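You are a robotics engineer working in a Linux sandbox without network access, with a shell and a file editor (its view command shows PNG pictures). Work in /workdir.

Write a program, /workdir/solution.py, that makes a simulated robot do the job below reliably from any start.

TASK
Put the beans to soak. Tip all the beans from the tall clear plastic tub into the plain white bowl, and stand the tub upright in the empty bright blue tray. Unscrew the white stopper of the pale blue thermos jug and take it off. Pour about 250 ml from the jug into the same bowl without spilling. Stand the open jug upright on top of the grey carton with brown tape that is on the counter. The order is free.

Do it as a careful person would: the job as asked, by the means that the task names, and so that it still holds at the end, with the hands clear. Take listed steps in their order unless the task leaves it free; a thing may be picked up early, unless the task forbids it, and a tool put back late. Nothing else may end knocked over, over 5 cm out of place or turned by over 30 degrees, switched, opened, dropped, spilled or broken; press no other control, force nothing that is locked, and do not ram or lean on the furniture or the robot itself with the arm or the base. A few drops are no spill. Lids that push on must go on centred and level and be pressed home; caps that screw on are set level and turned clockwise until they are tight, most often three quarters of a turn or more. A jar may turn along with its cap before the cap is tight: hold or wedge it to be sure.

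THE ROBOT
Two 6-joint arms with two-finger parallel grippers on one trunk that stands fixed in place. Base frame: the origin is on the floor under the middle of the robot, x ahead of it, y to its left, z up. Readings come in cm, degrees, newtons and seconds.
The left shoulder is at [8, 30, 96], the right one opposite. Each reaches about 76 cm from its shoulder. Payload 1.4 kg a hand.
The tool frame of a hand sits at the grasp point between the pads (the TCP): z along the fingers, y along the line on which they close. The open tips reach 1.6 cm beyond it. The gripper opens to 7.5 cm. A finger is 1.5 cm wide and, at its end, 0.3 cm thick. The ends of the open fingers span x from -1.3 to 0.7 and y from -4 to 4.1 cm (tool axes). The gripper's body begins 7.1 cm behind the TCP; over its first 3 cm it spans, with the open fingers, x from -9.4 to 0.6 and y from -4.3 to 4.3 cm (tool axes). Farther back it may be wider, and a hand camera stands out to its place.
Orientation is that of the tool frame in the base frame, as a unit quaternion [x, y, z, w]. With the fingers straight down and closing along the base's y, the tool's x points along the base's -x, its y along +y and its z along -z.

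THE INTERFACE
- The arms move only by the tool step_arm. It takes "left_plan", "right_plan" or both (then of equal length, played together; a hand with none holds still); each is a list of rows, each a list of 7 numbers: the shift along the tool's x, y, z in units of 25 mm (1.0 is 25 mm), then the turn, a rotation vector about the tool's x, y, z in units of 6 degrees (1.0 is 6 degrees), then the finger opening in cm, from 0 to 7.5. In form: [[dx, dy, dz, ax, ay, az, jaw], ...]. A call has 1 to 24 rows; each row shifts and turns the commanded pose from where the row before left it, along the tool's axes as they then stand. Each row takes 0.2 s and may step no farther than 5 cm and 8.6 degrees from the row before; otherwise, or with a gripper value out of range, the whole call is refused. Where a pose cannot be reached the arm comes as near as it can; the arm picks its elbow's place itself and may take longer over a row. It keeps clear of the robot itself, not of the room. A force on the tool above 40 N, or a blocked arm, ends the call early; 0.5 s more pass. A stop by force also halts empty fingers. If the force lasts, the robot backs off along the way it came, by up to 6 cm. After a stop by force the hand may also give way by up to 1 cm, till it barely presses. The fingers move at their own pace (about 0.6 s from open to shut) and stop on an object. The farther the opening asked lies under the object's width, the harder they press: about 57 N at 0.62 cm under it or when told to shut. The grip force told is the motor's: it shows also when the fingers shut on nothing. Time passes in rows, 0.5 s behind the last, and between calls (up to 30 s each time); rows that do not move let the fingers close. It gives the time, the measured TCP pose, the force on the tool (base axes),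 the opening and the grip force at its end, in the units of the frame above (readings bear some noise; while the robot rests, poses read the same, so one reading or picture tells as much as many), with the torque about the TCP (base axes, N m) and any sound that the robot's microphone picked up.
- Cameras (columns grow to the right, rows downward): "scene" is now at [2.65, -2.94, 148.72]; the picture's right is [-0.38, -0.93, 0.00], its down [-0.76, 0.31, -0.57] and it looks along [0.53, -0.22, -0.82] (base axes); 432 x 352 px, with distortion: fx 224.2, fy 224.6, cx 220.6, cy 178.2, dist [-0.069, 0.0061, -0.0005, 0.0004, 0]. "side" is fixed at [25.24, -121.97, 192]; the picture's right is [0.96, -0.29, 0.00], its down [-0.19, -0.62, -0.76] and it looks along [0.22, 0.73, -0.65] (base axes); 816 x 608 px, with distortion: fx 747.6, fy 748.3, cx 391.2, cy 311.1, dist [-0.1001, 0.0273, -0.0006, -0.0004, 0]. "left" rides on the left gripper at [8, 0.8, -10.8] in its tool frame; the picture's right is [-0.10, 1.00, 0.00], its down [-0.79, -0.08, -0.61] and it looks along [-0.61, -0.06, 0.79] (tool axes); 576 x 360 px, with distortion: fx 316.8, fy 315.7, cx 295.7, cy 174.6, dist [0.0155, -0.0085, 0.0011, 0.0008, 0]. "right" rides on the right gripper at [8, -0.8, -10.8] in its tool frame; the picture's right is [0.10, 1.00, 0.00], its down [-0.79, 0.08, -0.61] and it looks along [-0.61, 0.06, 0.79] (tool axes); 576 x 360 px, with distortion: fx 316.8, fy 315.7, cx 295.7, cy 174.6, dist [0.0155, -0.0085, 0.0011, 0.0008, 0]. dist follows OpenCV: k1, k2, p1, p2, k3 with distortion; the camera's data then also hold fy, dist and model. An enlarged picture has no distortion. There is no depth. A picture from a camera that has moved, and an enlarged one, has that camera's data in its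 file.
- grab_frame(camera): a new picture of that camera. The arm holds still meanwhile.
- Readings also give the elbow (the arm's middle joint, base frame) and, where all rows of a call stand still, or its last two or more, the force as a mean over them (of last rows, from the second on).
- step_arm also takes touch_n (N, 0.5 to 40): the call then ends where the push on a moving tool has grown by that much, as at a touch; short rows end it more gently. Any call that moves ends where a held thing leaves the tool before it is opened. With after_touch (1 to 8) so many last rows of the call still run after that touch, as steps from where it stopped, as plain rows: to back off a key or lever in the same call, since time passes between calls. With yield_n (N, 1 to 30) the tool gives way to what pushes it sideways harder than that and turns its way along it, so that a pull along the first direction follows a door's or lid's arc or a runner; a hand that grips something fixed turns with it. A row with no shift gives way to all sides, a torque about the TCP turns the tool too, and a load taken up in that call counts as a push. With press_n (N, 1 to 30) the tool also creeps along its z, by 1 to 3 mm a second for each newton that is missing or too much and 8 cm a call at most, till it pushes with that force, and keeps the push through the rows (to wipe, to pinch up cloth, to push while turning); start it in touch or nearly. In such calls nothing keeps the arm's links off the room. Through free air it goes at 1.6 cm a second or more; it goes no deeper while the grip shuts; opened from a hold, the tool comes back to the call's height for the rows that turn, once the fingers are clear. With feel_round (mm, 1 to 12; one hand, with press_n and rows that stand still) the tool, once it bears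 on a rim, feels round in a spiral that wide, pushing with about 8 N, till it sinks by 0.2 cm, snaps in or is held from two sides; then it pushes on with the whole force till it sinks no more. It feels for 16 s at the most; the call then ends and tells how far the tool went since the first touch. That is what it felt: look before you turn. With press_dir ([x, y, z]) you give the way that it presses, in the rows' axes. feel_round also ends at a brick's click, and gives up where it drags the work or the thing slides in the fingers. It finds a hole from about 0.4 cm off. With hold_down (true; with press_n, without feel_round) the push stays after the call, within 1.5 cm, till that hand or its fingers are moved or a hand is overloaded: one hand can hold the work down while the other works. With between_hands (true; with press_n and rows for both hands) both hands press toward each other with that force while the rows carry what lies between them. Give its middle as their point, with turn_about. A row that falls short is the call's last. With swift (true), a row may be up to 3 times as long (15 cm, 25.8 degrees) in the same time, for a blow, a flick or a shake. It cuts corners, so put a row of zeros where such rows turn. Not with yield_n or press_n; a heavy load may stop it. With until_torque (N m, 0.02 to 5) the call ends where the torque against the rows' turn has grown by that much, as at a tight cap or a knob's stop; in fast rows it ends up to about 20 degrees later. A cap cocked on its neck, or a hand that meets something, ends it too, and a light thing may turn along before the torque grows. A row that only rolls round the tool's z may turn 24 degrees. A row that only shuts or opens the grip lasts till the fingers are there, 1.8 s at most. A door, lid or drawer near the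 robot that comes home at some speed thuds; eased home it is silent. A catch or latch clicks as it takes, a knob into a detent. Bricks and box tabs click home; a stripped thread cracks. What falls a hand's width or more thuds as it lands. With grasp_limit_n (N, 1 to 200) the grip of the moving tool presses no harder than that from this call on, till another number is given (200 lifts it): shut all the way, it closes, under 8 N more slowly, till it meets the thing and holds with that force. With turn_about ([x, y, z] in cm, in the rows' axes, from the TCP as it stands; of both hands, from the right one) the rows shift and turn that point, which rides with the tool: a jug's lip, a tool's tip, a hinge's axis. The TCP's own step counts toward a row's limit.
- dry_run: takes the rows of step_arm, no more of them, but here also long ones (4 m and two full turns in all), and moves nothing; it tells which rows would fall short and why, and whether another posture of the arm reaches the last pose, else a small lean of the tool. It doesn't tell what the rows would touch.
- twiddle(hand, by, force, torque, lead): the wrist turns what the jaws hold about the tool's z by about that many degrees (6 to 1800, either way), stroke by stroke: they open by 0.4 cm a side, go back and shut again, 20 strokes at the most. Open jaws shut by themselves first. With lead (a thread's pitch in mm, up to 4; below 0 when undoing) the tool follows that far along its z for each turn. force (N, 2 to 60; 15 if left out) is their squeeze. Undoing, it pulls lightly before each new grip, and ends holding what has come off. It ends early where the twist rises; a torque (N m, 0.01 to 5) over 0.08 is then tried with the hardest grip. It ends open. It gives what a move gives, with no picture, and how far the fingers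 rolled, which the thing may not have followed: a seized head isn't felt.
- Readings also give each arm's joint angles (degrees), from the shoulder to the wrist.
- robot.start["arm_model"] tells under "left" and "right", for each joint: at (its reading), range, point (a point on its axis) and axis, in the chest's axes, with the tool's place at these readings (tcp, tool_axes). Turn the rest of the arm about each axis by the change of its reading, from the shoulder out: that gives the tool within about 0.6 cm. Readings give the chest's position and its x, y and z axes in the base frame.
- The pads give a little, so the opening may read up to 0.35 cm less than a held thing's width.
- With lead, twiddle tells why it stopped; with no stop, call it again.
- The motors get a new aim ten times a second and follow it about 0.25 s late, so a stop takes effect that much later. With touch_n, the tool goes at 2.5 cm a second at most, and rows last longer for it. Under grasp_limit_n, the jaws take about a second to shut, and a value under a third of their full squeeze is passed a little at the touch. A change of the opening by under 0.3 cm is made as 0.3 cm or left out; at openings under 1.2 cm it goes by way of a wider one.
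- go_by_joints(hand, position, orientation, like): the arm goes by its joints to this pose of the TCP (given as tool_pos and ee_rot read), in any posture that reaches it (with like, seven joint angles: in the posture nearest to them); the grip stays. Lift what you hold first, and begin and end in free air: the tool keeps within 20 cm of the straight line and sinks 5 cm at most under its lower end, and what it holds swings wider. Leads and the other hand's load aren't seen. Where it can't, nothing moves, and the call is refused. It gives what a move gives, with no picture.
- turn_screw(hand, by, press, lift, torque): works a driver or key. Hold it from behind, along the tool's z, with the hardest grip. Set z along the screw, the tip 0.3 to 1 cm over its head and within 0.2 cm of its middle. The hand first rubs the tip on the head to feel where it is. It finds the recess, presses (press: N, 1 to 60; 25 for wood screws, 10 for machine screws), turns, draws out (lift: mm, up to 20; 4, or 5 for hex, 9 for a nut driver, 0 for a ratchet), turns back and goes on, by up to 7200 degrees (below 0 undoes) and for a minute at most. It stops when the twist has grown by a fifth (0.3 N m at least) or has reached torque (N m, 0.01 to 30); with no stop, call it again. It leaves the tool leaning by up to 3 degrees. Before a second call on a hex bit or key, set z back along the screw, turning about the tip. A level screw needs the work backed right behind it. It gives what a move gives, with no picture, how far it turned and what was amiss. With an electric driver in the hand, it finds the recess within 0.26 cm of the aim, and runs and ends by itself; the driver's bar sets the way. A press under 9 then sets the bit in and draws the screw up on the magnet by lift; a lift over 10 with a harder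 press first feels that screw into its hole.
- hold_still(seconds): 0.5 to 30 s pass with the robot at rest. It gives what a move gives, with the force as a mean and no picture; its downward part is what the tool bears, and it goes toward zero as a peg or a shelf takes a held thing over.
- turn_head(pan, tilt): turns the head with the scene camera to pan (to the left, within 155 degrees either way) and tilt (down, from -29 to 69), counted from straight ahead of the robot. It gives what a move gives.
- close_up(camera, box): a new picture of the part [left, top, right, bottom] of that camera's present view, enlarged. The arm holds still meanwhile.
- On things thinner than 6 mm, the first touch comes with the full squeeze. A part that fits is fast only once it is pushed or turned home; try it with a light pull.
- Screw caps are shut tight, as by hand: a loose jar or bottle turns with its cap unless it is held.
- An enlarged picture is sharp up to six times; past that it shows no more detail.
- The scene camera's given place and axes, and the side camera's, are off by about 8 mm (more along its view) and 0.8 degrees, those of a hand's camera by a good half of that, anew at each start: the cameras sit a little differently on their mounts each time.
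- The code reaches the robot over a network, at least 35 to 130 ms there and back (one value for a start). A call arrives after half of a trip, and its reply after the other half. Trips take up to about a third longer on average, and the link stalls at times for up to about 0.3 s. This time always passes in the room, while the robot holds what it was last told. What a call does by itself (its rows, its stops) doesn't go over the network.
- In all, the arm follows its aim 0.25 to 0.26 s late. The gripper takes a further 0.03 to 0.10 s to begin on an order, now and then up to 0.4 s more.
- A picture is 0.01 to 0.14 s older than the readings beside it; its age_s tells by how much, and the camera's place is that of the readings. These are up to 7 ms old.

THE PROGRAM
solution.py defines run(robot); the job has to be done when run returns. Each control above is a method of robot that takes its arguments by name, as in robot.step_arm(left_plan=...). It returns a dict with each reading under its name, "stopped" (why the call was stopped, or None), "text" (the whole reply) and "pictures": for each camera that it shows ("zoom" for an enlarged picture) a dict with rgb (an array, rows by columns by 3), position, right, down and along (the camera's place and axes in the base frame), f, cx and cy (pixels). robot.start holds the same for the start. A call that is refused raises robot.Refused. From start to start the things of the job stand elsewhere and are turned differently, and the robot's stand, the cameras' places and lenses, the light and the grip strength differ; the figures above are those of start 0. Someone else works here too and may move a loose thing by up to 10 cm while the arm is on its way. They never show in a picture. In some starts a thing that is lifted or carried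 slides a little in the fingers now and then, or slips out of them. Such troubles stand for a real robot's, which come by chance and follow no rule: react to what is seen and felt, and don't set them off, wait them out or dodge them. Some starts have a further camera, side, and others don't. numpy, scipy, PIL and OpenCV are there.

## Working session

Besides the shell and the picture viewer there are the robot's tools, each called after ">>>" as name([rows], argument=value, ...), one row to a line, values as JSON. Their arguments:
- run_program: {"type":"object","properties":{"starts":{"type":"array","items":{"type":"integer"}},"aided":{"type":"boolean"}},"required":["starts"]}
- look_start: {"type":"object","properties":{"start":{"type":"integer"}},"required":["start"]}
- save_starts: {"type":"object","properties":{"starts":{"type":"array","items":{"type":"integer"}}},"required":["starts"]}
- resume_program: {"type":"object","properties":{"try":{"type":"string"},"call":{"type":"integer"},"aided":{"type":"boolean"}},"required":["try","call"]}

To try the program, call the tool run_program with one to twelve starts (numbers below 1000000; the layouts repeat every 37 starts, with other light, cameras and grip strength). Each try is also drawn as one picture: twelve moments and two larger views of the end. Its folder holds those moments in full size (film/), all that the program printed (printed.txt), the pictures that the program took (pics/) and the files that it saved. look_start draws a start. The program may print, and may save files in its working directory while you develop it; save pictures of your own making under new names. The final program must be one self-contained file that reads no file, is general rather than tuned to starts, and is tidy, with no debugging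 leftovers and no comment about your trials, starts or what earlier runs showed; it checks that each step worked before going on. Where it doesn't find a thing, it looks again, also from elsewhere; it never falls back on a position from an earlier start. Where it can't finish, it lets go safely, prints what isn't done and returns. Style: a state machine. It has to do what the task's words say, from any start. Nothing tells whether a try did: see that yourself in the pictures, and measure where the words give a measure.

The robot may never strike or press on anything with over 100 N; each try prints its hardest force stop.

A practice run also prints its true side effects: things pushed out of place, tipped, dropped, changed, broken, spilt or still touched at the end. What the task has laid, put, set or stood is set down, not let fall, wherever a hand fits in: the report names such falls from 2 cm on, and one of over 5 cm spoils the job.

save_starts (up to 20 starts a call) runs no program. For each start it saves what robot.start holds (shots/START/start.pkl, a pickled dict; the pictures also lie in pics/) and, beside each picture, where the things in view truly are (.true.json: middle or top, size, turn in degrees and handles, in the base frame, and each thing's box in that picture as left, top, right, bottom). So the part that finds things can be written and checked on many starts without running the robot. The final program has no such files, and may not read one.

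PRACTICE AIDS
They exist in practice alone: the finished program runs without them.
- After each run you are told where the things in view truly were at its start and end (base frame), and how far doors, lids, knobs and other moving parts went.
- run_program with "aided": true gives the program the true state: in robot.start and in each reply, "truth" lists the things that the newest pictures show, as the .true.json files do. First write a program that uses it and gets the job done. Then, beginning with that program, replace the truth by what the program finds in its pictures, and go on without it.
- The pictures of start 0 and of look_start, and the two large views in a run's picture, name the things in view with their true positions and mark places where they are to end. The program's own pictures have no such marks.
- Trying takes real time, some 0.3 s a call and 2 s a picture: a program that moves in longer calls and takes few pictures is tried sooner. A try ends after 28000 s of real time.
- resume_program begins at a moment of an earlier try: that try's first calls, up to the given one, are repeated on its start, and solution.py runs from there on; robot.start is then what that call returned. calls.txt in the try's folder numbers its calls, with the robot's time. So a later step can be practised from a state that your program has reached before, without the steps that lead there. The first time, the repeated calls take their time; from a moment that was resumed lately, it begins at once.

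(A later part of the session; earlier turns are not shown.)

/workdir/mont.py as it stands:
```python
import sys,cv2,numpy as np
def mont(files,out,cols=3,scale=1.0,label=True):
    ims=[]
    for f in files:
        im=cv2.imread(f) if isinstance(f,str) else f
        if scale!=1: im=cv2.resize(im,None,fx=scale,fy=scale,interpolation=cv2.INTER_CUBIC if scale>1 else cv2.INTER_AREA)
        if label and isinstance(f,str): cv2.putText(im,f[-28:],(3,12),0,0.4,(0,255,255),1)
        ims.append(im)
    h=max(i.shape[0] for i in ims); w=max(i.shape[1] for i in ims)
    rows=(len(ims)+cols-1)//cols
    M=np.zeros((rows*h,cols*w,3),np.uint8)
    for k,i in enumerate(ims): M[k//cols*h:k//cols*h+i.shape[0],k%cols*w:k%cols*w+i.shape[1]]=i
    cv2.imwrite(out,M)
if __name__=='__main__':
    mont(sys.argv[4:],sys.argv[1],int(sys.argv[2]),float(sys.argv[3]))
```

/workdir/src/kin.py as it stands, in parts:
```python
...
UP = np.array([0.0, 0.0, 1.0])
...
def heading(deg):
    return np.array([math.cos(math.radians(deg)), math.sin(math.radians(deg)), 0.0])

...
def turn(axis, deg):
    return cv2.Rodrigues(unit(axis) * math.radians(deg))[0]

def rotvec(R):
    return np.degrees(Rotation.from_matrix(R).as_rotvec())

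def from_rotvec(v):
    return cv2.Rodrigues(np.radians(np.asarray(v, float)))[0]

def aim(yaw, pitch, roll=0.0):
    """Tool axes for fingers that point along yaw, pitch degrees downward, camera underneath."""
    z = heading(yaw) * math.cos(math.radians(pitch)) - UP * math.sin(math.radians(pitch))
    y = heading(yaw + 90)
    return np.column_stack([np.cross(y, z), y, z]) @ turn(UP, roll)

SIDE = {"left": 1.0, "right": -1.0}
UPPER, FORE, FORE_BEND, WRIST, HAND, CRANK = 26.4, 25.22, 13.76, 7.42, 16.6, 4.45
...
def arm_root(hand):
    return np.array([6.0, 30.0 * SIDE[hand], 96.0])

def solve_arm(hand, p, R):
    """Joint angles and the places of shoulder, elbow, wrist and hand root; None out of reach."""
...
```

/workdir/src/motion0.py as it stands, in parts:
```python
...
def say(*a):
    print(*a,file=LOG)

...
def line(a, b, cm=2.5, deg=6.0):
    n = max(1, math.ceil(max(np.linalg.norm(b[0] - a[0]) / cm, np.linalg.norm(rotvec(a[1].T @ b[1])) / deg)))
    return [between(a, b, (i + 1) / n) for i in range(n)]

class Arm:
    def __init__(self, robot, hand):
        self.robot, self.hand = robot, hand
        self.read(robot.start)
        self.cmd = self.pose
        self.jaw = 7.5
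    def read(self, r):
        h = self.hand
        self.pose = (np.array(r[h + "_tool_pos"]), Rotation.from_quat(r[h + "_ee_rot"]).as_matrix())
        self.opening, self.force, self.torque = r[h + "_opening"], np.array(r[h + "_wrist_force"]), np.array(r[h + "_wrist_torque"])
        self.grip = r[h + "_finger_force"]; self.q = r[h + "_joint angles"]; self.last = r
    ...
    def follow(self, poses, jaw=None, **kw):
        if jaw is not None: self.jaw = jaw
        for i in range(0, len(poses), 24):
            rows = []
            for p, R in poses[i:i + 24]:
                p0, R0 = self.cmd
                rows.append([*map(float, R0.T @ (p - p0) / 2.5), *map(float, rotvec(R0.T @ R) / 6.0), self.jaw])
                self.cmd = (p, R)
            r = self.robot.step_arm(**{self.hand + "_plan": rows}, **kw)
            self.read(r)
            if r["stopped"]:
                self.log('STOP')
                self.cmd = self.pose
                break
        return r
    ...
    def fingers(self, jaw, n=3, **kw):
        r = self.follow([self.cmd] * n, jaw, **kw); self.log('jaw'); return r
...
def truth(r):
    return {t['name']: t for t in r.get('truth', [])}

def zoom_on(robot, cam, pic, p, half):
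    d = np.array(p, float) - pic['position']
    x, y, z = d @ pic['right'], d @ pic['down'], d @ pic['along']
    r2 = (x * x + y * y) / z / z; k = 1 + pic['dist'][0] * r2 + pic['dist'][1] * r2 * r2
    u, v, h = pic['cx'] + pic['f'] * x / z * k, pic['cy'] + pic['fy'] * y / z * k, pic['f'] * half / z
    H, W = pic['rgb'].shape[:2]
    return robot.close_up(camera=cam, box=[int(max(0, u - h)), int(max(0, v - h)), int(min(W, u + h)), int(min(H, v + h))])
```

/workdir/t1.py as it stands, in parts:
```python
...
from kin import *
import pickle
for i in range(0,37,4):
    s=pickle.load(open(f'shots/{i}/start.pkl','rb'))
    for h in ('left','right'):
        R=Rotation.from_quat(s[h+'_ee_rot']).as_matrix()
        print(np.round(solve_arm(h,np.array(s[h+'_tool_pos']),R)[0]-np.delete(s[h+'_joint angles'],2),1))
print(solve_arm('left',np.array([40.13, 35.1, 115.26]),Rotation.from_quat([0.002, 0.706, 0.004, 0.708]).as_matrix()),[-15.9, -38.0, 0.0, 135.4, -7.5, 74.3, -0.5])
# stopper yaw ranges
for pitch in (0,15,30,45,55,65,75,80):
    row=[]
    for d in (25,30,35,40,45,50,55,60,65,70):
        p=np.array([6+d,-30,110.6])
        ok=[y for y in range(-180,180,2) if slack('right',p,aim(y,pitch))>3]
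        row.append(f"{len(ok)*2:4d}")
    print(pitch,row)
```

```bash
cd /workdir; sed -e "s/'size': \[[^]]*\], //" -e 's/stop None \[\]//' runs/005_start0/log.txt | cut -c1-175 | head -90; P=runs/005_start0/pics; python3 mont.py pics/m1.png 3 1 $(ls $P/*.png | grep -v side | grep -v 000_)
```

```text
[1.6] l to pos [ 39.29  30.35 100.63] dp [-0.25 -0.02 -0.23] dR [0.  0.1 0. ] F [-6.3 -1.  -3.7] T [ 0.01 -0.04  0.02] op 7.5 g 0.0 q [-0.3 24.7 68.3 87.2 90.5 -0.3] 
[3.2] r to pos [ 24.06 -60.02 100.44] dp [-0.26  0.32 -0.19] dR [ 0.5  0.2 -0.1] F [-2.4  4.1 -3.5] T [-0.07 -0.04 -0.03] op 7.5 g 0.1 q [-53.1  24.2  69.7  86.5  90.3 -52.7] 
[6.5] l to pos [ 35.85  22.19 108.15] dp [-0.15  0.19  0.15] dR [-0.1  0.2  0.2] F [-1.6 -1.2 -1.8] T [-0.02 -0.06  0.05] op 4.49 g 0.0 q [ 26.4 -37.7 132.5  17.6 114.7   9.9]
[8.3] l to pos [ 38.11   9.98 101.1 ] dp [-0.1   0.16 -0.17] dR [ 0.2  0.5 -0.2] F [-0.4  5.  -1.7] T [-0.02  0.04 -0.08] op 4.49 g 0.2 q [ 55.1  -2.5 129.6  -5.  160.1  30.2]
[9.3] l to pos [38.32  9.81 96.61] dp [ 0.11 -0.01  0.34] dR [-0.6  0.  -0.1] F [-0.7 -1.   2.5] T [0.04 0.05 0.  ] op 4.49 g 0.1 q [ 55.    3.4 135.9 -18.1 160.1  30.3] 
   settle err [-0.04  0.13 -0.35] [ 0.6  0.3 -0. ]
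[13.0] l to pos [43.5  11.81 96.06] dp [-0.31  0.13 -0.11] dR [0.2 0.3 0.1] F [-3.3  2.5  0.5] T [0.   0.03 0.01] op 4.49 g 0.0 q [ 45.5   8.8 134.4 -31.2 152.   18.9] 
   settle err [ 0.05 -0.07  0.05] [ 0.3 -0.1 -0.1]
[15.9] l jaw pos [43.78 11.86 96.05] dp [-0.45  0.32 -0.34] dR [ 3.   1.5 -0.2] F [-2.3  1.8  0.8] T [ 0.36  0.09 -0.01] op 1.68 g 57.3 q [ 45.2   9.4 133.6 -31.  151.5  16.6]
   gripped {'centre': [45.4, 3.7, 97.2], 'yaw': 108.0, 'tilt': 2, 'foot_top_z': [84.7, 109.8], 'handles': [[42.8, 11.6, 96.6]]}
   gripped {'centre': [46.2, 1.4, 109.5], 'yaw': 108.0, 'tilt': 2, 'foot_top_z': [107.1, 111.9]}
[17.9] l to pos [43.42 11.97 96.54] dp [-0.81  0.43 -2.85] dR [ 5.   4.7 -1.1] F [ 1.8 -0.6 -7.6] T [ 0.34 -0.4   0.07] op 1.68 g 56.7 q [ 45.1   7.4 131.3 -22.1 150.5  17.4] 
   lift3 {'centre': [45.1, 3.8, 97.2], 'yaw': 108.0, 'tilt': 1, 'foot_top_z': [85.0, 109.5], 'handles': [[42.5, 11.7, 97.0]]}
   lift3 {'centre': [46.2, 0.9, 109.4], 'yaw': 108.0, 'tilt': 1, 'foot_top_z': [107.0, 111.8]}
[19.9] l to pos [43.   12.4  97.82] dp [-1.23  0.86 -4.57] dR [ 7.9  8.  -1.5] F [  1.5  -0.8 -11.2] T [ 0.36 -0.26  0.12] op 1.68 g 56.6 q [ 45.    4.8 128.  -12.  149.9  17.
   lift6 {'centre': [44.6, 4.2, 97.8], 'yaw': 107.0, 'tilt': 5, 'foot_top_z': [84.7, 111.0], 'handles': [[42.1, 12.1, 98.2]]}
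   lift6 {'centre': [46.4, 0.6, 109.7], 'yaw': 107.0, 'tilt': 5, 'foot_top_z': [107.1, 112.4]}
[22.6] l  pos [43.01 12.4  97.84] dp [-1.22  0.86 -4.55] dR [ 8.1  8.1 -1.5] F [ 1.  -1.  -9.2] T [ 0.44 -0.23  0.21] op 1.68 g 56.9 q [ 45.    4.8 127.9 -11.8 149.8  17.3] 
[0.76, -0.9, -10.0]
[24.8] l to pos [43.23 12.25 97.11] dp [-1.    0.71 -2.28] dR [ 6.6  6.1 -1.4] F [-2.7 -0.7  0.8] T [ 0.34  0.05 -0.19] op 1.68 g 57.7 q [ 45.    6.  130.2 -18.2 150.2  16.8] 
   down3 {'centre': [44.8, 4.0, 97.5], 'yaw': 108.0, 'tilt': 3, 'foot_top_z': [84.8, 110.2], 'handles': [[42.3, 12.0, 97.5]]}
   down3 {'centre': [46.2, 0.8, 109.6], 'yaw': 108.0, 'tilt': 3, 'foot_top_z': [107.1, 112.0]}
[26.7] l to pos [43.67 12.02 96.29] dp [-0.56  0.48 -0.1 ] dR [ 5.1  2.9 -0.3] F [-2.6  0.7  5.5] T [ 0.58  0.36 -0.27] op 1.68 g 56.9 q [ 45.2   8.9 132.6 -27.9 151.8  15.5] 
   down6 {'centre': [45.3, 3.9, 97.1], 'yaw': 108.0, 'tilt': 0, 'foot_top_z': [85.0, 109.2], 'handles': [[42.7, 11.8, 96.8]]}
   down6 {'centre': [46.2, 1.1, 109.3], 'yaw': 108.0, 'tilt': 0, 'foot_top_z': [107.0, 111.6]}
[29.7] r to pos [ 31.96 -40.02 115.01] dp [-0.04 -0.02  0.01] dR [ 0.3 -0.  -0.1] F [-0.7 -3.7  4.6] T [0.06 0.06 0.07] op 7.5 g 0.0 q [-36.1 -29.4 103.7  51.3  59.2 -19.8] 
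[33.5] r to pos [ 40.27  -2.42 114.72] dp [-0.03 -0.43 -0.11] dR [-0.2 -0.  -0.2] F [0.6 1.1 1.3] T [-0.08  0.1  -0.07] op 7.5 g 0.1 q [ 47.4  -5.5  97.5  20.5 115.8   9.9] 
   settle err [0.02 0.11 0.15] [ 0.3  0.1 -0.1]
[37.5] r to pos [ 46.04   0.24 111.04] dp [-0.44 -0.02  0.61] dR [ 1.  -0.6  0. ] F [-4.5 -2.5 -2.6] T [-0.01  0.04 -0.04] op 7.5 g 0.1 q [ 43.4   5.7  95.8   9.3 111.8   8.8]
   settle err [0.19 0.18 0.46] [ 0.6 -0.5  0.2]
[41.3] r jaw pos [ 46.54   1.02 110.93] dp [-0.2   0.87  1.63] dR [ 2.8 -1.7  1.3] F [-3.7 -1.8  0.2] T [ 0.15 -0.05  0.07] op 3.61 g 57.2 q [ 43.3   7.2  94.4   8.8 110.4   8
[42.8] r turn pos [ 46.46   0.94 111.15] dp [0.02 0.62 0.72] dR [ 1.5 -0.8  0.2] F [2.5 5.6 3.1] T [ 0.    0.   -0.32] op 3.61 g 56.8 q [36.2  5.1 97.3  6.1 85.9 -0.7] 
[42.8] l  pos [43.7  11.97 96.3 ] dp [-0.53  0.43 -0.09] dR [ 5.   2.6 -0.3] F [-1.2  0.3  3.5] T [0.72 0.22 0.07] op 1.68 g 56.6 q [ 45.3   9.  132.7 -28.6 151.8  15.2] 
   stroke 0 40 {'centre': [45.4, 3.9, 97.1], 'yaw': 109.0, 'tilt': 0, 'foot_top_z': [85.0, 109.2], 'handles': [[42.7, 11.8, 96.8]]}
   stroke 0 40 {'centre': [46.3, 1.1, 109.3], 'yaw': 126.0, 'tilt': 0, 'foot_top_z': [107.0, 111.6]}
[44.8] r turn pos [ 46.22   0.78 111.18] dp [-0.14  0.4   0.75] dR [ 1.3 -0.9 -0.2] F [-7.5 -3.  -2.8] T [ 0.29 -0.03 -0.07] op 3.61 g 57.0 q [ 26.2  11.7  87.8  15.3  49.3 -1
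[44.8] l  pos [43.7  11.96 96.28] dp [-0.53  0.42 -0.11] dR [ 5.1  2.5 -0.4] F [-2.2  0.2  3.1] T [ 0.42  0.27 -0.11] op 1.68 g 57.7 q [ 45.3   9.  132.7 -28.7 151.8  15.1] 
   stroke 0 70 {'centre': [45.4, 3.9, 97.1], 'yaw': 109.0, 'tilt': 0, 'foot_top_z': [85.0, 109.2], 'handles': [[42.7, 11.8, 96.8]]}
   stroke 0 70 {'centre': [46.3, 1.0, 109.4], 'yaw': 156.0, 'tilt': 0, 'foot_top_z': [107.0, 111.7]}
[46.8] r turn pos [ 46.32   0.69 111.35] dp [0.05 0.3  0.92] dR [ 1.2 -1.1  0.1] F [-8.2  0.6 -1.7] T [ 0.15  0.24 -0.13] op 3.61 g 57.2 q [ 21.3  41.6  34.8  73.1  22.2 -58.9
[46.8] l  pos [43.7  11.97 96.28] dp [-0.53  0.43 -0.11] dR [ 5.   2.6 -0.3] F [-2.6  1.   2.7] T [ 0.64 -0.03 -0.31] op 1.68 g 56.7 q [ 45.3   9.  132.7 -28.7 151.9  15.2] 
   stroke 0 100 {'centre': [45.4, 3.9, 97.1], 'yaw': 108.0, 'tilt': 0, 'foot_top_z': [85.0, 109.2], 'handles': [[42.7, 11.8, 96.8]]}
   stroke 0 100 {'centre': [46.3, 1.1, 109.4], 'yaw': -173.0, 'tilt': 0, 'foot_top_z': [107.1, 111.7]}
[49.2] r jaw pos [ 46.33   0.84 111.49] dp [0.06 0.45 1.06] dR [ 1.4 -1.3  0.1] F [-1.7  0.3  0.1] T [-0.01 -0.04  0.01] op 6.03 g 0.1 q [ 21.4  41.6  34.7  72.7  22.2 -58.6] 
[53.0] r back pos [ 46.52   0.21 111.14] dp [ 0.04 -0.05  0.71] dR [ 0.5 -1.   0.2] F [-2.4 -2.6 -1.5] T [ 0.   -0.07  0.04] op 6.03 g 0.0 q [ 43.    6.3  95.2   8.9 111.3   7
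[54.8] r jaw pos [ 46.24   0.83 111.07] dp [-0.24  0.57  0.64] dR [ 1.  -0.9  1. ] F [-1.   0.7  1.9] T [-0.03  0.03  0.01] op 3.67 g 57.1 q [ 43.6   6.6  94.9   8.8 111.2   8
[56.2] r turn pos [ 46.29   0.86 111.26] dp [-0.15  0.54  0.83] dR [ 0.5 -1.   0.5] F [-2.6  1.4 -0.1] T [-0.04 -0.07 -0.07] op 3.67 g 57.0 q [36.3  4.9 96.7  7.3 86.1 -1.5] 
[56.2] l  pos [43.78 12.04 96.26] dp [-0.45  0.5  -0.13] dR [ 4.9  2.5 -0.1] F [-1.9  0.3  3.7] T [0.59 0.38 0.01] op 1.68 g 57.4 q [ 45.1   9.1 132.7 -29.  151.8  15.2] 
[58.1] r turn pos [ 46.18   0.55 111.33] dp [-0.18  0.17  0.9 ] dR [ 0.9 -1.4 -0.1] F [-8.  -2.1  0.6] T [-0.02 -0.21 -0.1 ] op 3.67 g 56.7 q [ 26.   11.3  87.7  16.   49.3 -1
[58.1] l  pos [43.75 12.02 96.26] dp [-0.48  0.48 -0.13] dR [ 4.9  2.5 -0.1] F [-1.6 -0.8  1.9] T [ 0.59  0.17 -0.05] op 1.68 g 57.2 q [ 45.2   9.1 132.8 -29.  151.8  15.2] 
[59.9] r turn pos [ 46.37   0.59 111.5 ] dp [0.1  0.2  1.07] dR [ 1.4 -1.6 -0.3] F [-5.1  0.1  0.5] T [ 0.04  0.04 -0.09] op 3.67 g 57.5 q [ 21.2  40.4  36.9  71.2  22.3 -58.4
[59.9] l  pos [43.72 12.04 96.25] dp [-0.51  0.5  -0.14] dR [ 4.7  2.5 -0.1] F [-2.5 -0.7  2.9] T [ 0.54  0.01 -0.24] op 1.68 g 56.9 q [ 45.2   9.1 132.8 -28.9 152.   15.5] 
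   stroke 1 100 {'centre': [45.4, 3.9, 97.1], 'yaw': 109.0, 'tilt': 1, 'foot_top_z': [84.9, 109.3], 'handles': [[42.8, 11.8, 96.8]]}
   stroke 1 100 {'centre': [46.4, 1.2, 109.5], 'yaw': -94.0, 'tilt': 1, 'foot_top_z': [107.2, 111.9]}
[61.4] r jaw pos [ 46.08   0.47 111.21] dp [-0.19  0.08  0.78] dR [ 0.8 -0.9 -0. ] F [-4.7 -0.7 -3.3] T [ 0.06 -0.03  0.  ] op 5.98 g 0.0 q [ 21.2  40.9  36.1  73.4  22.5 -59.
[65.2] r back pos [ 46.22   0.6  111.06] dp [-0.26  0.34  0.63] dR [ 0.9 -0.9  1.3] F [-4.8 -2.5 -2.4] T [ 0.03 -0.06  0.05] op 5.98 g 0.0 q [ 43.3   6.1  95.6   8.5 110.7   7
[67.1] r jaw pos [ 46.12   0.88 111.16] dp [-0.36  0.62  0.73] dR [ 1.5 -0.7  1.5] F [-3.7 -1.9 -1. ] T [ 0.1  -0.03  0.11] op 3.67 g 56.7 q [ 43.4   6.2  95.4   8.5 110.4   8
[68.5] r turn pos [ 46.24   0.88 111.4 ] dp [-0.2   0.56  0.97] dR [ 1.  -0.7  0.6] F [3.2 3.3 3.9] T [-0.06  0.15 -0.03] op 3.67 g 56.8 q [36.2  4.8 96.7  7.3 85.8 -1. ] 
[68.5] l  pos [43.81 12.05 96.24] dp [-0.42  0.51 -0.15] dR [ 4.6  2.5 -0. ] F [-2.7  0.5  3.1] T [ 0.65  0.12 -0.09] op 1.68 g 57.4 q [ 45.1   9.2 132.8 -29.2 151.8  15.4] 
[70.3] r turn pos [ 46.11   0.58 111.43] dp [-0.25  0.2   1.  ] dR [ 1.2 -0.9 -0.5] F [-4.9 -0.8  0.1] T [ 0.21  0.04 -0.08] op 3.67 g 57.1 q [ 26.1  11.2  87.8  15.8  49.5 -1
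[70.3] l  pos [43.78 12.04 96.24] dp [-0.45  0.5  -0.15] dR [ 4.7  2.5 -0.1] F [-2.1  0.1  2.8] T [ 0.53  0.1  -0.17] op 1.68 g 57.6 q [ 45.1   9.2 132.8 -29.2 151.9  15.4] 
[72.1] r turn pos [ 46.29   0.56 111.59] dp [0.02 0.17 1.16] dR [ 1.1 -0.8 -0.5] F [-5.3  1.8 -0.2] T [ 0.07  0.29 -0.11] op 3.67 g 56.8 q [ 21.2  41.   35.3  72.6  22.4 -58.1
[72.1] l  pos [43.75 12.04 96.24] dp [-0.48  0.5  -0.15] dR [4.8 2.3 0. ] F [-2.7 -0.3  3. ] T [ 0.51 -0.15 -0.27] op 1.68 g 56.4 q [ 45.2   9.2 132.8 -29.1 152.   15.5] 
   stroke 2 100 {'centre': [45.4, 3.9, 97.1], 'yaw': 109.0, 'tilt': 1, 'foot_top_z': [84.9, 109.3], 'handles': [[42.8, 11.8, 96.7]]}
   stroke 2 100 {'centre': [46.3, 1.2, 109.6], 'yaw': -16.0, 'tilt': 1, 'foot_top_z': [107.3, 112.0]}
[74.1] r jaw pos [ 46.47   0.57 111.61] dp [0.2  0.18 1.18] dR [ 1.3 -1.1 -0.6] F [4.3 0.4 2.9] T [ 0.01 -0.03  0.03] op 5.98 g 0.0 q [ 21.1  41.   35.5  71.8  22.4 -57.8] 
[77.9] r back pos [ 46.15   0.74 111.08] dp [-0.33  0.48  0.65] dR [ 0.7 -0.7  1.2] F [-5.6 -5.1 -3.5] T [ 0.04 -0.07  0.12] op 5.98 g 0.4 q [ 43.5   6.3  95.2   8.9 110.8   8
[79.7] r jaw pos [ 45.98   1.06 111.01] dp [-0.5   0.8   0.58] dR [ 1.1 -0.5  1.7] F [-4.3 -0.7 -0.7] T [ 0.1  -0.09 -0.01] op 4.66 g 56.9 q [ 43.8   6.4  95.    9.1 110.6   8
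[81.1] r turn pos [ 46.08   0.9  111.24] dp [-0.36  0.58  0.81] dR [ 0.7 -0.3  0.8] F [-0.6  1.9  2.8] T [-0.09  0.05 -0.08] op 4.66 g 56.3 q [36.3  4.8 96.7  7.9 85.7 -1.2] 
[81.1] l  pos [43.81 12.11 96.22] dp [-0.42  0.57 -0.17] dR [4.4 2.3 0.1] F [-1.8  0.3  2.3] T [0.61 0.25 0.09] op 1.68 g 57.2 q [ 45.    9.2 132.8 -29.2 151.9  15.7] 
[82.9] r turn pos [ 46.12   0.53 111.33] dp [-0.24  0.15  0.9 ] dR [ 0.7 -0.6 -0.1] F [-5.9 -1.2  0.3] T [ 0.09 -0.04 -0.07] op 4.66 g 56.1 q [ 26.   11.6  87.   17.   49.2 -1
[82.9] l  pos [43.8  12.11 96.21] dp [-0.43  0.57 -0.18] dR [4.4 2.3 0.2] F [-2.4  0.6  3.3] T [ 0.41  0.17 -0.06] op 1.68 g 56.9 q [ 45.1   9.2 132.8 -29.2 152.   15.8] 
[84.8] r turn pos [ 46.4    0.47 111.46] dp [0.13 0.08 1.03] dR [ 1.  -1.  -0.4] F [-8.6 -1.2  0. ] T [ 0.    0.17 -0.11] op 4.64 g 55.0 q [ 21.   41.7  34.3  73.6  22.4 -58.8
[84.8] l  pos [43.75 12.09 96.21] dp [-0.48  0.55 -0.18] dR [4.4 2.3 0.2] F [-2.1  0.9  2.7] T [ 0.43 -0.25 -0.2 ] op 1.68 g 57.1 q [ 45.2   9.2 132.8 -29.1 152.1  15.8] 
   stroke 3 100 {'centre': [45.5, 4.0, 97.2], 'yaw': 109.0, 'tilt': 1, 'foot_top_z': [84.9, 109.4], 'handles': [[42.8, 11.9, 96.7]]}
   stroke 3 100 {'centre': [46.5, 1.4, 109.7], 'yaw': 60.0, 'tilt': 1, 'foot_top_z': [107.4, 112.1]}
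[87.1] r jaw pos [ 46.45   0.39 111.53] dp [0.18 0.   1.1 ] dR [ 1.  -1.  -0.4] F [-0.4 -0.3  0.9] T [ 0.03 -0.02  0.  ] op 6.05 g 0.1 q [ 20.9  41.8  34.1  73.7  22.4 -58.7] 
[91.2] r back pos [ 46.12   0.73 111.09] dp [-0.36  0.47  0.66] dR [ 0.9 -0.5  1.5] F [-2.9 -3.3 -1.7] T [-0.01 -0.01  0.13] op 6.05 g 0.1 q [ 43.4   6.2  95.2   9.1 110.3   8
[93.0] r jaw pos [ 45.95   1.03 111.04] dp [-0.53  0.77  0.61] dR [ 1.2 -0.4  1.9] F [-1.1 -0.3  1.7] T [0.   0.12 0.14] op 4.72 g 57.0 q [ 43.7   6.3  95.1   9.1 110.2   8.5]
[94.4] r turn pos [ 46.07   0.87 111.22] dp [-0.37  0.55  0.79] dR [ 0.9 -0.3  0.3] F [-0.8  1.2  2.3] T [-0.04  0.11 -0.11] op 4.72 g 56.8 q [36.4  4.7 96.9  7.7 86.  -0.9] 
[94.4] l  pos [43.83 12.09 96.23] dp [-0.4   0.55 -0.16] dR [4.3 2.3 0.2] F [-1.4  0.9  2.9] T [0.53 0.21 0.05] op 1.68 g 57.5 q [ 45.    9.3 132.8 -29.3 152.   15.8] 
[96.2] r turn pos [ 46.12   0.46 111.3 ] dp [-0.24  0.08  0.87] dR [ 0.9 -0.3 -0.3] F [-5.9 -2.1 -0.1] T [ 0.14  0.01 -0.09] op 4.72 g 57.2 q [ 25.8  11.5  87.3  16.7  49.  -1
[96.2] l  pos [43.82 12.08 96.23] dp [-0.41  0.54 -0.16] dR [4.4 2.3 0.2] F [-1.6  1.5  2. ] T [ 0.36  0.18 -0.08] op 1.68 g 57.0 q [ 45.1   9.3 132.8 -29.3 152.   15.8] 
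[98.0] r turn pos [ 46.44   0.4  111.46] dp [0.17 0.01 1.03] dR [ 0.8 -0.6 -0.6] F [-7.8  0.3  0.6] T [ 0.05  0.26 -0.13] op 4.72 g 56.6 q [ 21.   42.4  32.9  74.6  22.5 -58.6
[98.0] l  pos [43.74 12.09 96.18] dp [-0.49  0.55 -0.21] dR [4.3 2.3 0.2] F [-3.3  0.2  2.4] T [ 0.38 -0.12 -0.32] op 1.68 g 56.9 q [ 45.2   9.3 132.9 -29.2 152.2  15.9] 
   stroke 4 100 {'centre': [45.5, 4.0, 97.2], 'yaw': 109.0, 'tilt': 1, 'foot_top_z': [84.9, 109.4], 'handles': [[42.8, 11.9, 96.7]]}
   stroke 4 100 {'centre': [46.5, 1.5, 109.8], 'yaw': 137.0, 'tilt': 1, 'foot_top_z': [107.5, 112.2]}
[100.4] r jaw pos [ 46.48   0.31 111.52] dp [ 0.21 -0.08  1.09] dR [ 0.7 -0.4 -0.6] F [ 0.1 -0.2 -1. ] T [ 0.01 -0.02  0.  ] op 6.03 g 0.0 q [ 20.8  42.5  32.6  74.7  22.5 -58
[104.3] r back pos [ 46.27   0.82 111.1 ] dp [-0.21  0.56  0.67] dR [ 0.8 -0.8  1.4] F [-7.7 -6.4 -3.3] T [ 0.19 -0.14  0.19] op 6.03 g 0.3 q [ 43.4   6.5  94.9   9.  110.6   
```

View /workdir/pics/m1.png

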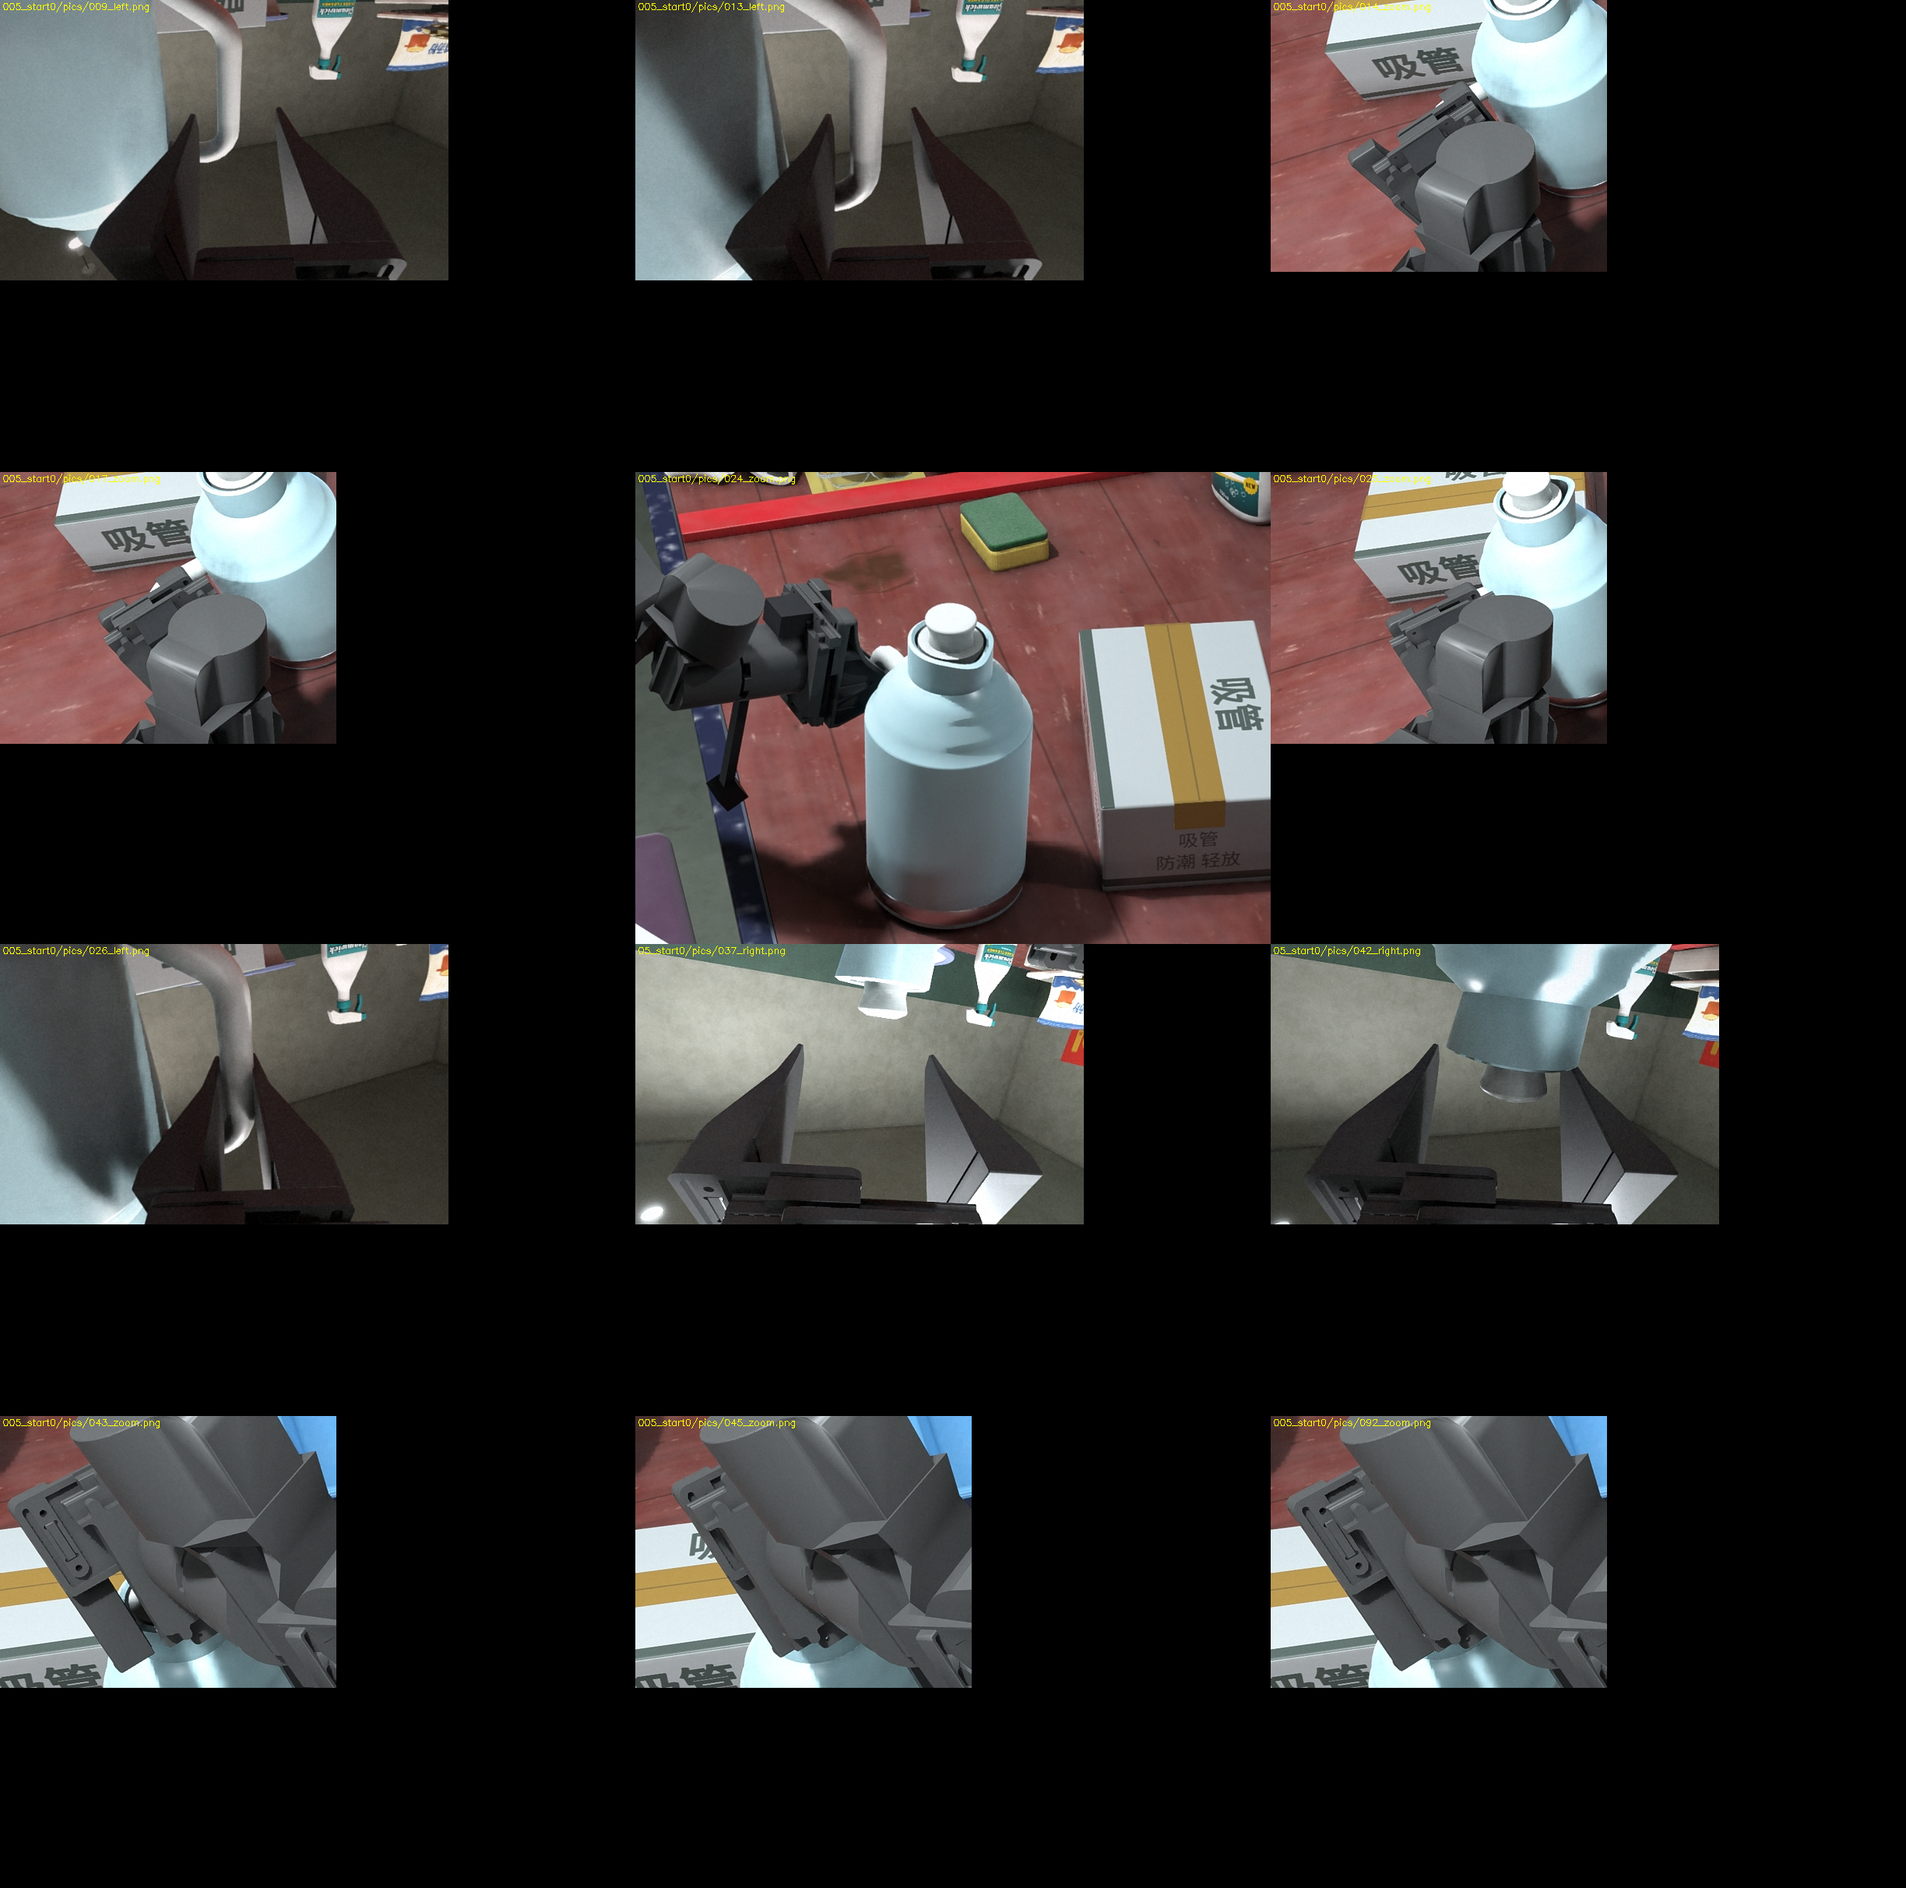

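```bash
cd /workdir; cat >> src/kin.py <<'E'

def place_arm(hand, q):
    """The tool's pose at these joint angles, with a point on each joint's axis and the axis itself."""
    s = SIDE[hand]
    yaw = -s * q[0]
    out, across = heading(yaw), heading(yaw + 90)
    along = lambda deg: out * math.sin(math.radians(deg)) + UP * math.cos(math.radians(deg))
    shoulder = arm_root(hand) + 2.0 * out
    elbow = shoulder + UPPER * along(q[1])
    wrist = elbow + FORE * along(q[1] + q[2] - FORE_BEND)
    link = along(q[1] + q[2] + q[3])
    hub = wrist + WRIST * link
    x0 = np.cross(across, link)
    R = turn(x0, -s * (q[4] - 90)) @ np.column_stack([x0, across, link]) @ turn(UP, -s * q[5])
    points = np.array([arm_root(hand), shoulder, elbow, wrist, hub, hub])
    axes = np.array([-s * UP, across, across, across, -s * x0, -s * R[:, 2]])
    return hub + HAND * R[:, 2] + CRANK * R[:, 0], R, points, axes
E
python3 - <<'E'
from dev import *
Rg=aim(18,10)
for pos,dp,q,F,T in [([43.01,12.4,97.84],[-1.22,.86,-4.55],[45.,4.8,127.9,-11.8,149.8,17.3],[.76,-.9,-10],[.44,-.23,.21]),([43.42,11.97,96.54],[-.81,.43,-2.85],[45.1,7.4,131.3,-22.1,150.5,17.4],[1.8,-.6,-7.6],[.34,-.4,.07])]:
    p,R,pts,ax=place_arm('left',q); print(p-pos)
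    qc=solve_arm('left',np.array(pos)-dp,Rg)[0]
    tau=np.einsum('ij,ij->i',ax,np.cross((p-pts)/100,F)+T)
    print(np.round(q-qc,1),np.round(tau,2),np.round(tau/np.radians(q-qc),1))
E
grep -n "" runs/005_start0/calls.txt | tail -3
```

```text
[-0.03368872 -0.0280224  -0.06798486]
[ 0.2  2.7  2.7  4.3 -1.4 -1.4] [-0.01  3.83  3.3   1.24 -0.43 -0.16] [-3.6 81.1 69.1 16.3 17.8  6.5]
[-0.01366222  0.03270592 -0.10180393]
[ 0.3  2.1  2.   1.5 -0.7 -1.3] [-0.17  2.79  2.09  0.76 -0.3  -0.1 ] [-35.1  77.6  61.   29.7  25.7   4.2]
74:74 100.4 s step_arm
75:75 104.3 s step_arm
76:76 104.5 s close_up
```

```bash
cd /workdir; python3 - <<'E'
from dev import *
for pos,dp,dR,q,F,T in [([43.01,12.4,97.84],[-1.22,.86,-4.55],[8.1,8.1,-1.5],[45.,4.8,127.9,-11.8,149.8,17.3],[.76,-.9,-10],[.44,-.23,.21]),([43.42,11.97,96.54],[-.81,.43,-2.85],[5,4.7,-1.1],[45.1,7.4,131.3,-22.1,150.5,17.4],[1.8,-.6,-7.6],[.34,-.4,.07]),([43.67,12.02,96.29],[-.56,.48,-.1],[5.1,2.9,-.3],[45.2,8.9,132.6,-27.9,151.8,15.5],[-2.6,.7,5.5],[.58,.36,-.27])]:
    p,R,pts,ax=place_arm('left',q)
    qc=solve_arm('left',np.array(pos)-dp,from_rotvec(dR).T@R)[0]
    tau=np.einsum('ij,ij->i',ax,np.cross((p-pts)/100,F)+T)
    print(np.round(q-qc,1),np.round(tau,2),np.round(tau/np.radians(q-qc),1))
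E
```

```text
[ 0.2  2.9  2.2  5.4 -1.1 -1.2] [-0.01  3.83  3.3   1.24 -0.43 -0.16] [-2.9 76.4 85.4 13.2 21.3  7.7]
[ 0.3  2.1  1.7  2.2 -0.7 -1.1] [-0.17  2.79  2.09  0.76 -0.3  -0.1 ] [-36.5  77.7  70.6  20.2  25.6   5. ]
[ 0.4 -0.7 -0.5  4.2  0.6 -3. ] [ 0.47 -1.39 -0.56  0.18  0.3  -0.79] [ 73.1 121.4  60.9   2.4  26.8  15.3]
```

```bash
cd /workdir; python3 - <<'E'
s=open('src/motion0.py').read()
s=s.replace("class Arm:",'''import pickle
STIFF = np.array([80, 80, 80, 12, 12, 12.0])
REC = []
def mul(a, b): return a[0] + a[1] @ b[0], a[1] @ b[1]
def inv(a): return -a[1].T @ a[0], a[1].T
class Arm:
    load = (0.0, np.zeros(3))
    trim = np.zeros(6)
    def command(self, goal, share=1.0):
        q = solve_arm(self.hand, *goal)[0]
        p, R, pts, ax = place_arm(self.hand, q)
        tau = np.einsum('ij,ij->i', ax, np.cross((p + R @ self.load[1] - pts) / 100, UP * self.load[0] * share))
        qc = q + np.degrees(tau / STIFF) + self.trim
        return place_arm(self.hand, qc)[:2]
    def path(self, goals, **kw):
        poses = []; last = self.cmd
        for g in goals:
            poses += line(last, self.command(g), 4.5, 8.0); last = poses[-1]
        self.goal = goals[-1]
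        r = self.follow(poses, **kw)
        say(f"[{r['t']:.1f}] {self.hand[0]} pos {np.round(self.pose[0],1)} err {np.round(self.pose[0]-self.goal[0],2)} {np.round(rotvec(self.pose[1]@self.goal[1].T),1)} F {self.force} T {self.torque} op {self.opening} q {np.delete(self.q,2)}", [v for k,v in r.items() if 'reach' in k] or '', r['stopped'] or '')
        return r
    def go(self, p, R=None, cm=2.5, deg=6.0, **kw):
        return self.path(line(self.goal, (np.array(p, float), self.goal[1] if R is None else R), cm, deg), **kw)
    def fix(self, n=2, gain=1.0):
        for i in range(n):
            self.trim = self.trim + gain * (solve_arm(self.hand, *self.goal)[0] - solve_arm(self.hand, *self.pose)[0])
            self.path([self.goal] * 2)
        say('    trim', np.round(self.trim, 1))
''')
s=s.replace("        self.cmd = self.pose\n        self.jaw","        self.cmd = self.goal = self.pose\n        self.jaw")
s=s.replace('''            self.read(r)
            if r["stopped"]''','''            self.read(r)
            REC.append(dict(hand=self.hand,cmd=self.cmd,load=self.load,r={k:v for k,v in r.items() if k!='pictures'})); pickle.dump(REC,open('rec.pkl','wb'))
            if r["stopped"]''')
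open('src/motion0.py','w').write(s)
E
cat > e4.py <<'E'
def tj(robot,tag,names=('thermos jug',)):
    r=robot.grab_frame(camera='side'); T=truth(r)
    for n in names: say('  ',tag,{k:v for k,v in T.get(n,{}).items() if k not in ('name','size','handles')})
    return T
def run(robot):
    L,R=Arm(robot,'left'),Arm(robot,'right')
    T=truth(robot.start); side=robot.start['pictures']['side']; sc=robot.start['pictures']['scene']
    c=np.array(T['thermos stopper']['centre']); c[2]=85; hy=T['thermos jug']['yaw']
    bowl=np.array(T['noodle bowl']['centre']); bowl[2]=85
    L.go(L.goal[0]+UP*12); R.go(R.goal[0]+UP*12)
    Rg=aim(hy-90,10); bar=c+heading(hy)*11.65+UP*11.5
    g=bar+Rg[:,2]*1.5
    L.go([36,22,108],aim(0,20),jaw=4.5)
    L.go(g-heading(hy-90)*6+UP*5,Rg)
    L.go(g-heading(hy-90)*6,Rg)
    L.go(g,cm=1); L.fix(1)
    L.fingers(0,5)
    T=tj(robot,'gripped',['thermos jug','thermos stopper'])
    k=np.array(T['thermos stopper']['centre']); k[2]=111.3
    def kp(yaw,back=0,up=0):
        Rk=aim(yaw,15); return (k+Rk[:,2]*(0.3-back)+UP*up,Rk)
    R.go([32,-40,115],aim(0,30))
    R.go(*kp(20,7,1)); R.go(*kp(20),cm=1); R.fix(1); robot.grab_frame(camera='right')
    for s in range(10):
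        R.fingers(0,4)
        R.path([kp(y,0,.1*s) for y in np.arange(26,99,6)])
        z0=tj(robot,f'stroke {s}',['thermos stopper'])['thermos stopper']['centre'][2]
        if s>=3:
            R.go(*kp(98,0,.1*s+1.5),cm=.5)
            z1=tj(robot,f'pull {s}',['thermos stopper'])['thermos stopper']['centre'][2]
            if z1-z0>.8: break
            R.go(*kp(98,0,.1*s),cm=.5)
        R.fingers(6,3)
        R.path([kp(y,0,.1*s+.1) for y in np.arange(92,19,-6)])
    R.go(*kp(98,0,6),cm=1); robot.grab_frame(camera='right')
    tj(robot,'off',['thermos jug','thermos stopper'])
    R.go([38,-25,118],aim(20,15))
    zoom_on(robot,'scene',sc,k,8)
    zoom_on(robot,'side',side,R.pose[0],8)
    R.go([32,-44,118],aim(-30,30))
    R.go([33,-44,97],aim(-30,30))
    tj(robot,'near',['thermos stopper'])
    R.go([25,-60,118],aim(-40,30))
    # lift the jug
    T=tj(robot,'before',['thermos jug'])
    jc=np.array(T['thermos jug']['centre']); hy=T['thermos jug']['yaw']; c=jc-heading(hy)*3; c[2]=85
    J=(c,turn(UP,hy+180)); G=mul(inv(J),L.pose); L.goal=L.pose
    say('G',G)
    com=mul(inv(G),(np.array([-.3,0,7.]),np.eye(3)))[0]
    L.trim=np.zeros(6)
    for f in (3,6,9,11):
        L.load=(f,com); L.path([L.goal]*2)
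    L.go(L.goal[0]+UP*6,cm=1); tj(robot,'lift'); L.fix(2); tj(robot,'lift')
    def lip(theta,yaw,xy,z):
        Rj=turn(UP,yaw)@turn([0,1,0],theta)
        return mul((np.array([xy[0],xy[1],z])-Rj@[4,0,24.2],Rj),G)
    yaw=-105; xy=bowl-heading(yaw)*3
    L.go(*lip(0,yaw,bowl-heading(yaw)*16,116),cm=1.5,deg=4); L.fix(1); tj(robot,'over')
    def look(th):
        tj(robot,f'theta {th}',['thermos jug','noodle bowl']); zoom_on(robot,'scene',sc,bowl+UP*8,13); robot.grab_frame(camera='left')
    prev=0
    for th in [30,50,60,66,70,73,76,79,82,85,88]:
        L.path([lip(t,yaw,bowl-heading(yaw)*np.interp(t,[0,50],[16,3]),np.interp(t,[0,30,50,70,90],[116,113,107,102,99.5])) for t in np.linspace(prev,th,2+int((th-prev)/3))[1:]])
        if th<70: L.fix(1,.7)
        prev=th; look(th)
    L.path([lip(t,yaw,bowl-heading(yaw)*np.interp(t,[0,50],[16,3]),np.interp(t,[0,30,50,70,90],[116,113,107,102,99.5])) for t in np.arange(prev,-1,-4)])
    look(0); zoom_on(robot,'side',side,bowl+UP*5,11)
E
cat src/kin.py src/motion0.py e4.py > solution.py
```

```text
(no output)
```

>>> run_program(starts=[0], aided=true)

```text
start 0: the program crashed; ended at 139 s after 85 calls; force stops 0; side effects: thermos is still touched; picture: runs/006_start0/film.png
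truly, at the start (base frame, cm): bean tub middle [39.2, -58.2, 90.5], turned 23.0 degrees; noodle bowl middle [48.4, -33.1, 89.2], turned -16.0 degrees; blue tray top [86.9, -23.8, 85.3], turned 86.0 degrees; thermos jug middle [45.4, 3.0, 97.1], turned 108.0 degrees; spare straw carton middle [67.1, 8.0, 89.5], turned -101.0 degrees; bag drawer middle [50.7, 54.0, 70.5], slid to 0.0 (shut 0.0, open 33.0); sponge middle [62.0, 53.0, 86.6]; tool drawer middle [50.6, -53.8, 70.4], slid to 0.0 (shut 0.0, open 33.0); stock drawer middle [50.6, 2.7, 70.4], slid to 0.0 (shut 0.0, open 33.0); thermos stopper middle [46.3, 0.2, 109.3], turned 108.0 degrees; kettle switch middle [61.6, -60.2, 88.8], turned to 0.0 degrees (shut 0.0, open 14.0)
truly, at the end (base frame, cm): bean tub middle [39.2, -58.2, 90.5], turned 23.0 degrees; noodle bowl middle [48.4, -33.1, 89.2], turned -16.0 degrees; blue tray top [86.9, -23.8, 85.3], turned 86.0 degrees; thermos jug middle [49.2, 5.6, 97.4], turned 145.0 degrees; spare straw carton middle [67.4, 8.0, 89.5], turned -101.0 degrees; thermos stopper middle [51.7, 5.0, 110.3], turned 16.0 degrees; stock drawer middle [50.6, 2.7, 70.4], slid to 0.0 (shut 0.0, open 33.0)
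truly, parts that move: bag drawer slides from 0 (shut) to 330 (open) mm: 0 at the start, 0 to 0 on the way, 0 at the end; tool drawer slides from 0 (shut) to 330 (open) mm: 0 at the start, 0 to 0 on the way, 0 at the end; stock drawer slides from 0 (shut) to 330 (open) mm: 0 at the start, 0 to 0 on the way, 0 at the end; kettle switch turns from 0 (shut) to 14 (open) degrees: 0 at the start, 0 to 0 on the way, 0 at the end
Traceback (most recent call last):
  File "solution.py", line 227, in run
    R.go(*kp(98,0,6),cm=1); robot.grab_frame(camera='right')
    ~~~~^^^^^^^^^^^^^^^^^^
  File "solution.py", line 129, in go
    return self.path(line(self.goal, (np.array(p, float), self.goal[1] if R is None else R), cm, deg), **kw)
           ~~~~~~~~~^^^^^^^^^^^^^^^^^^^^^^^^^^^^^^^^^^^^^^^^^^^^^^^^^^^^^^^^^^^^^^^^^^^^^^^^^^^^^^^^^^^^^^^^
  File "solution.py", line 123, in path
    poses += line(last, self.command(g), 4.5, 8.0); last = poses[-1]
                        ~~~~~~~~~~~~^^^
  File "solution.py", line 115, in command
    q = solve_arm(self.hand, *goal)[0]
        ~~~~~~~~~~~~~~~~~~~~~~~~~~~^^^
TypeError: 'NoneType' object is not subscriptable
```

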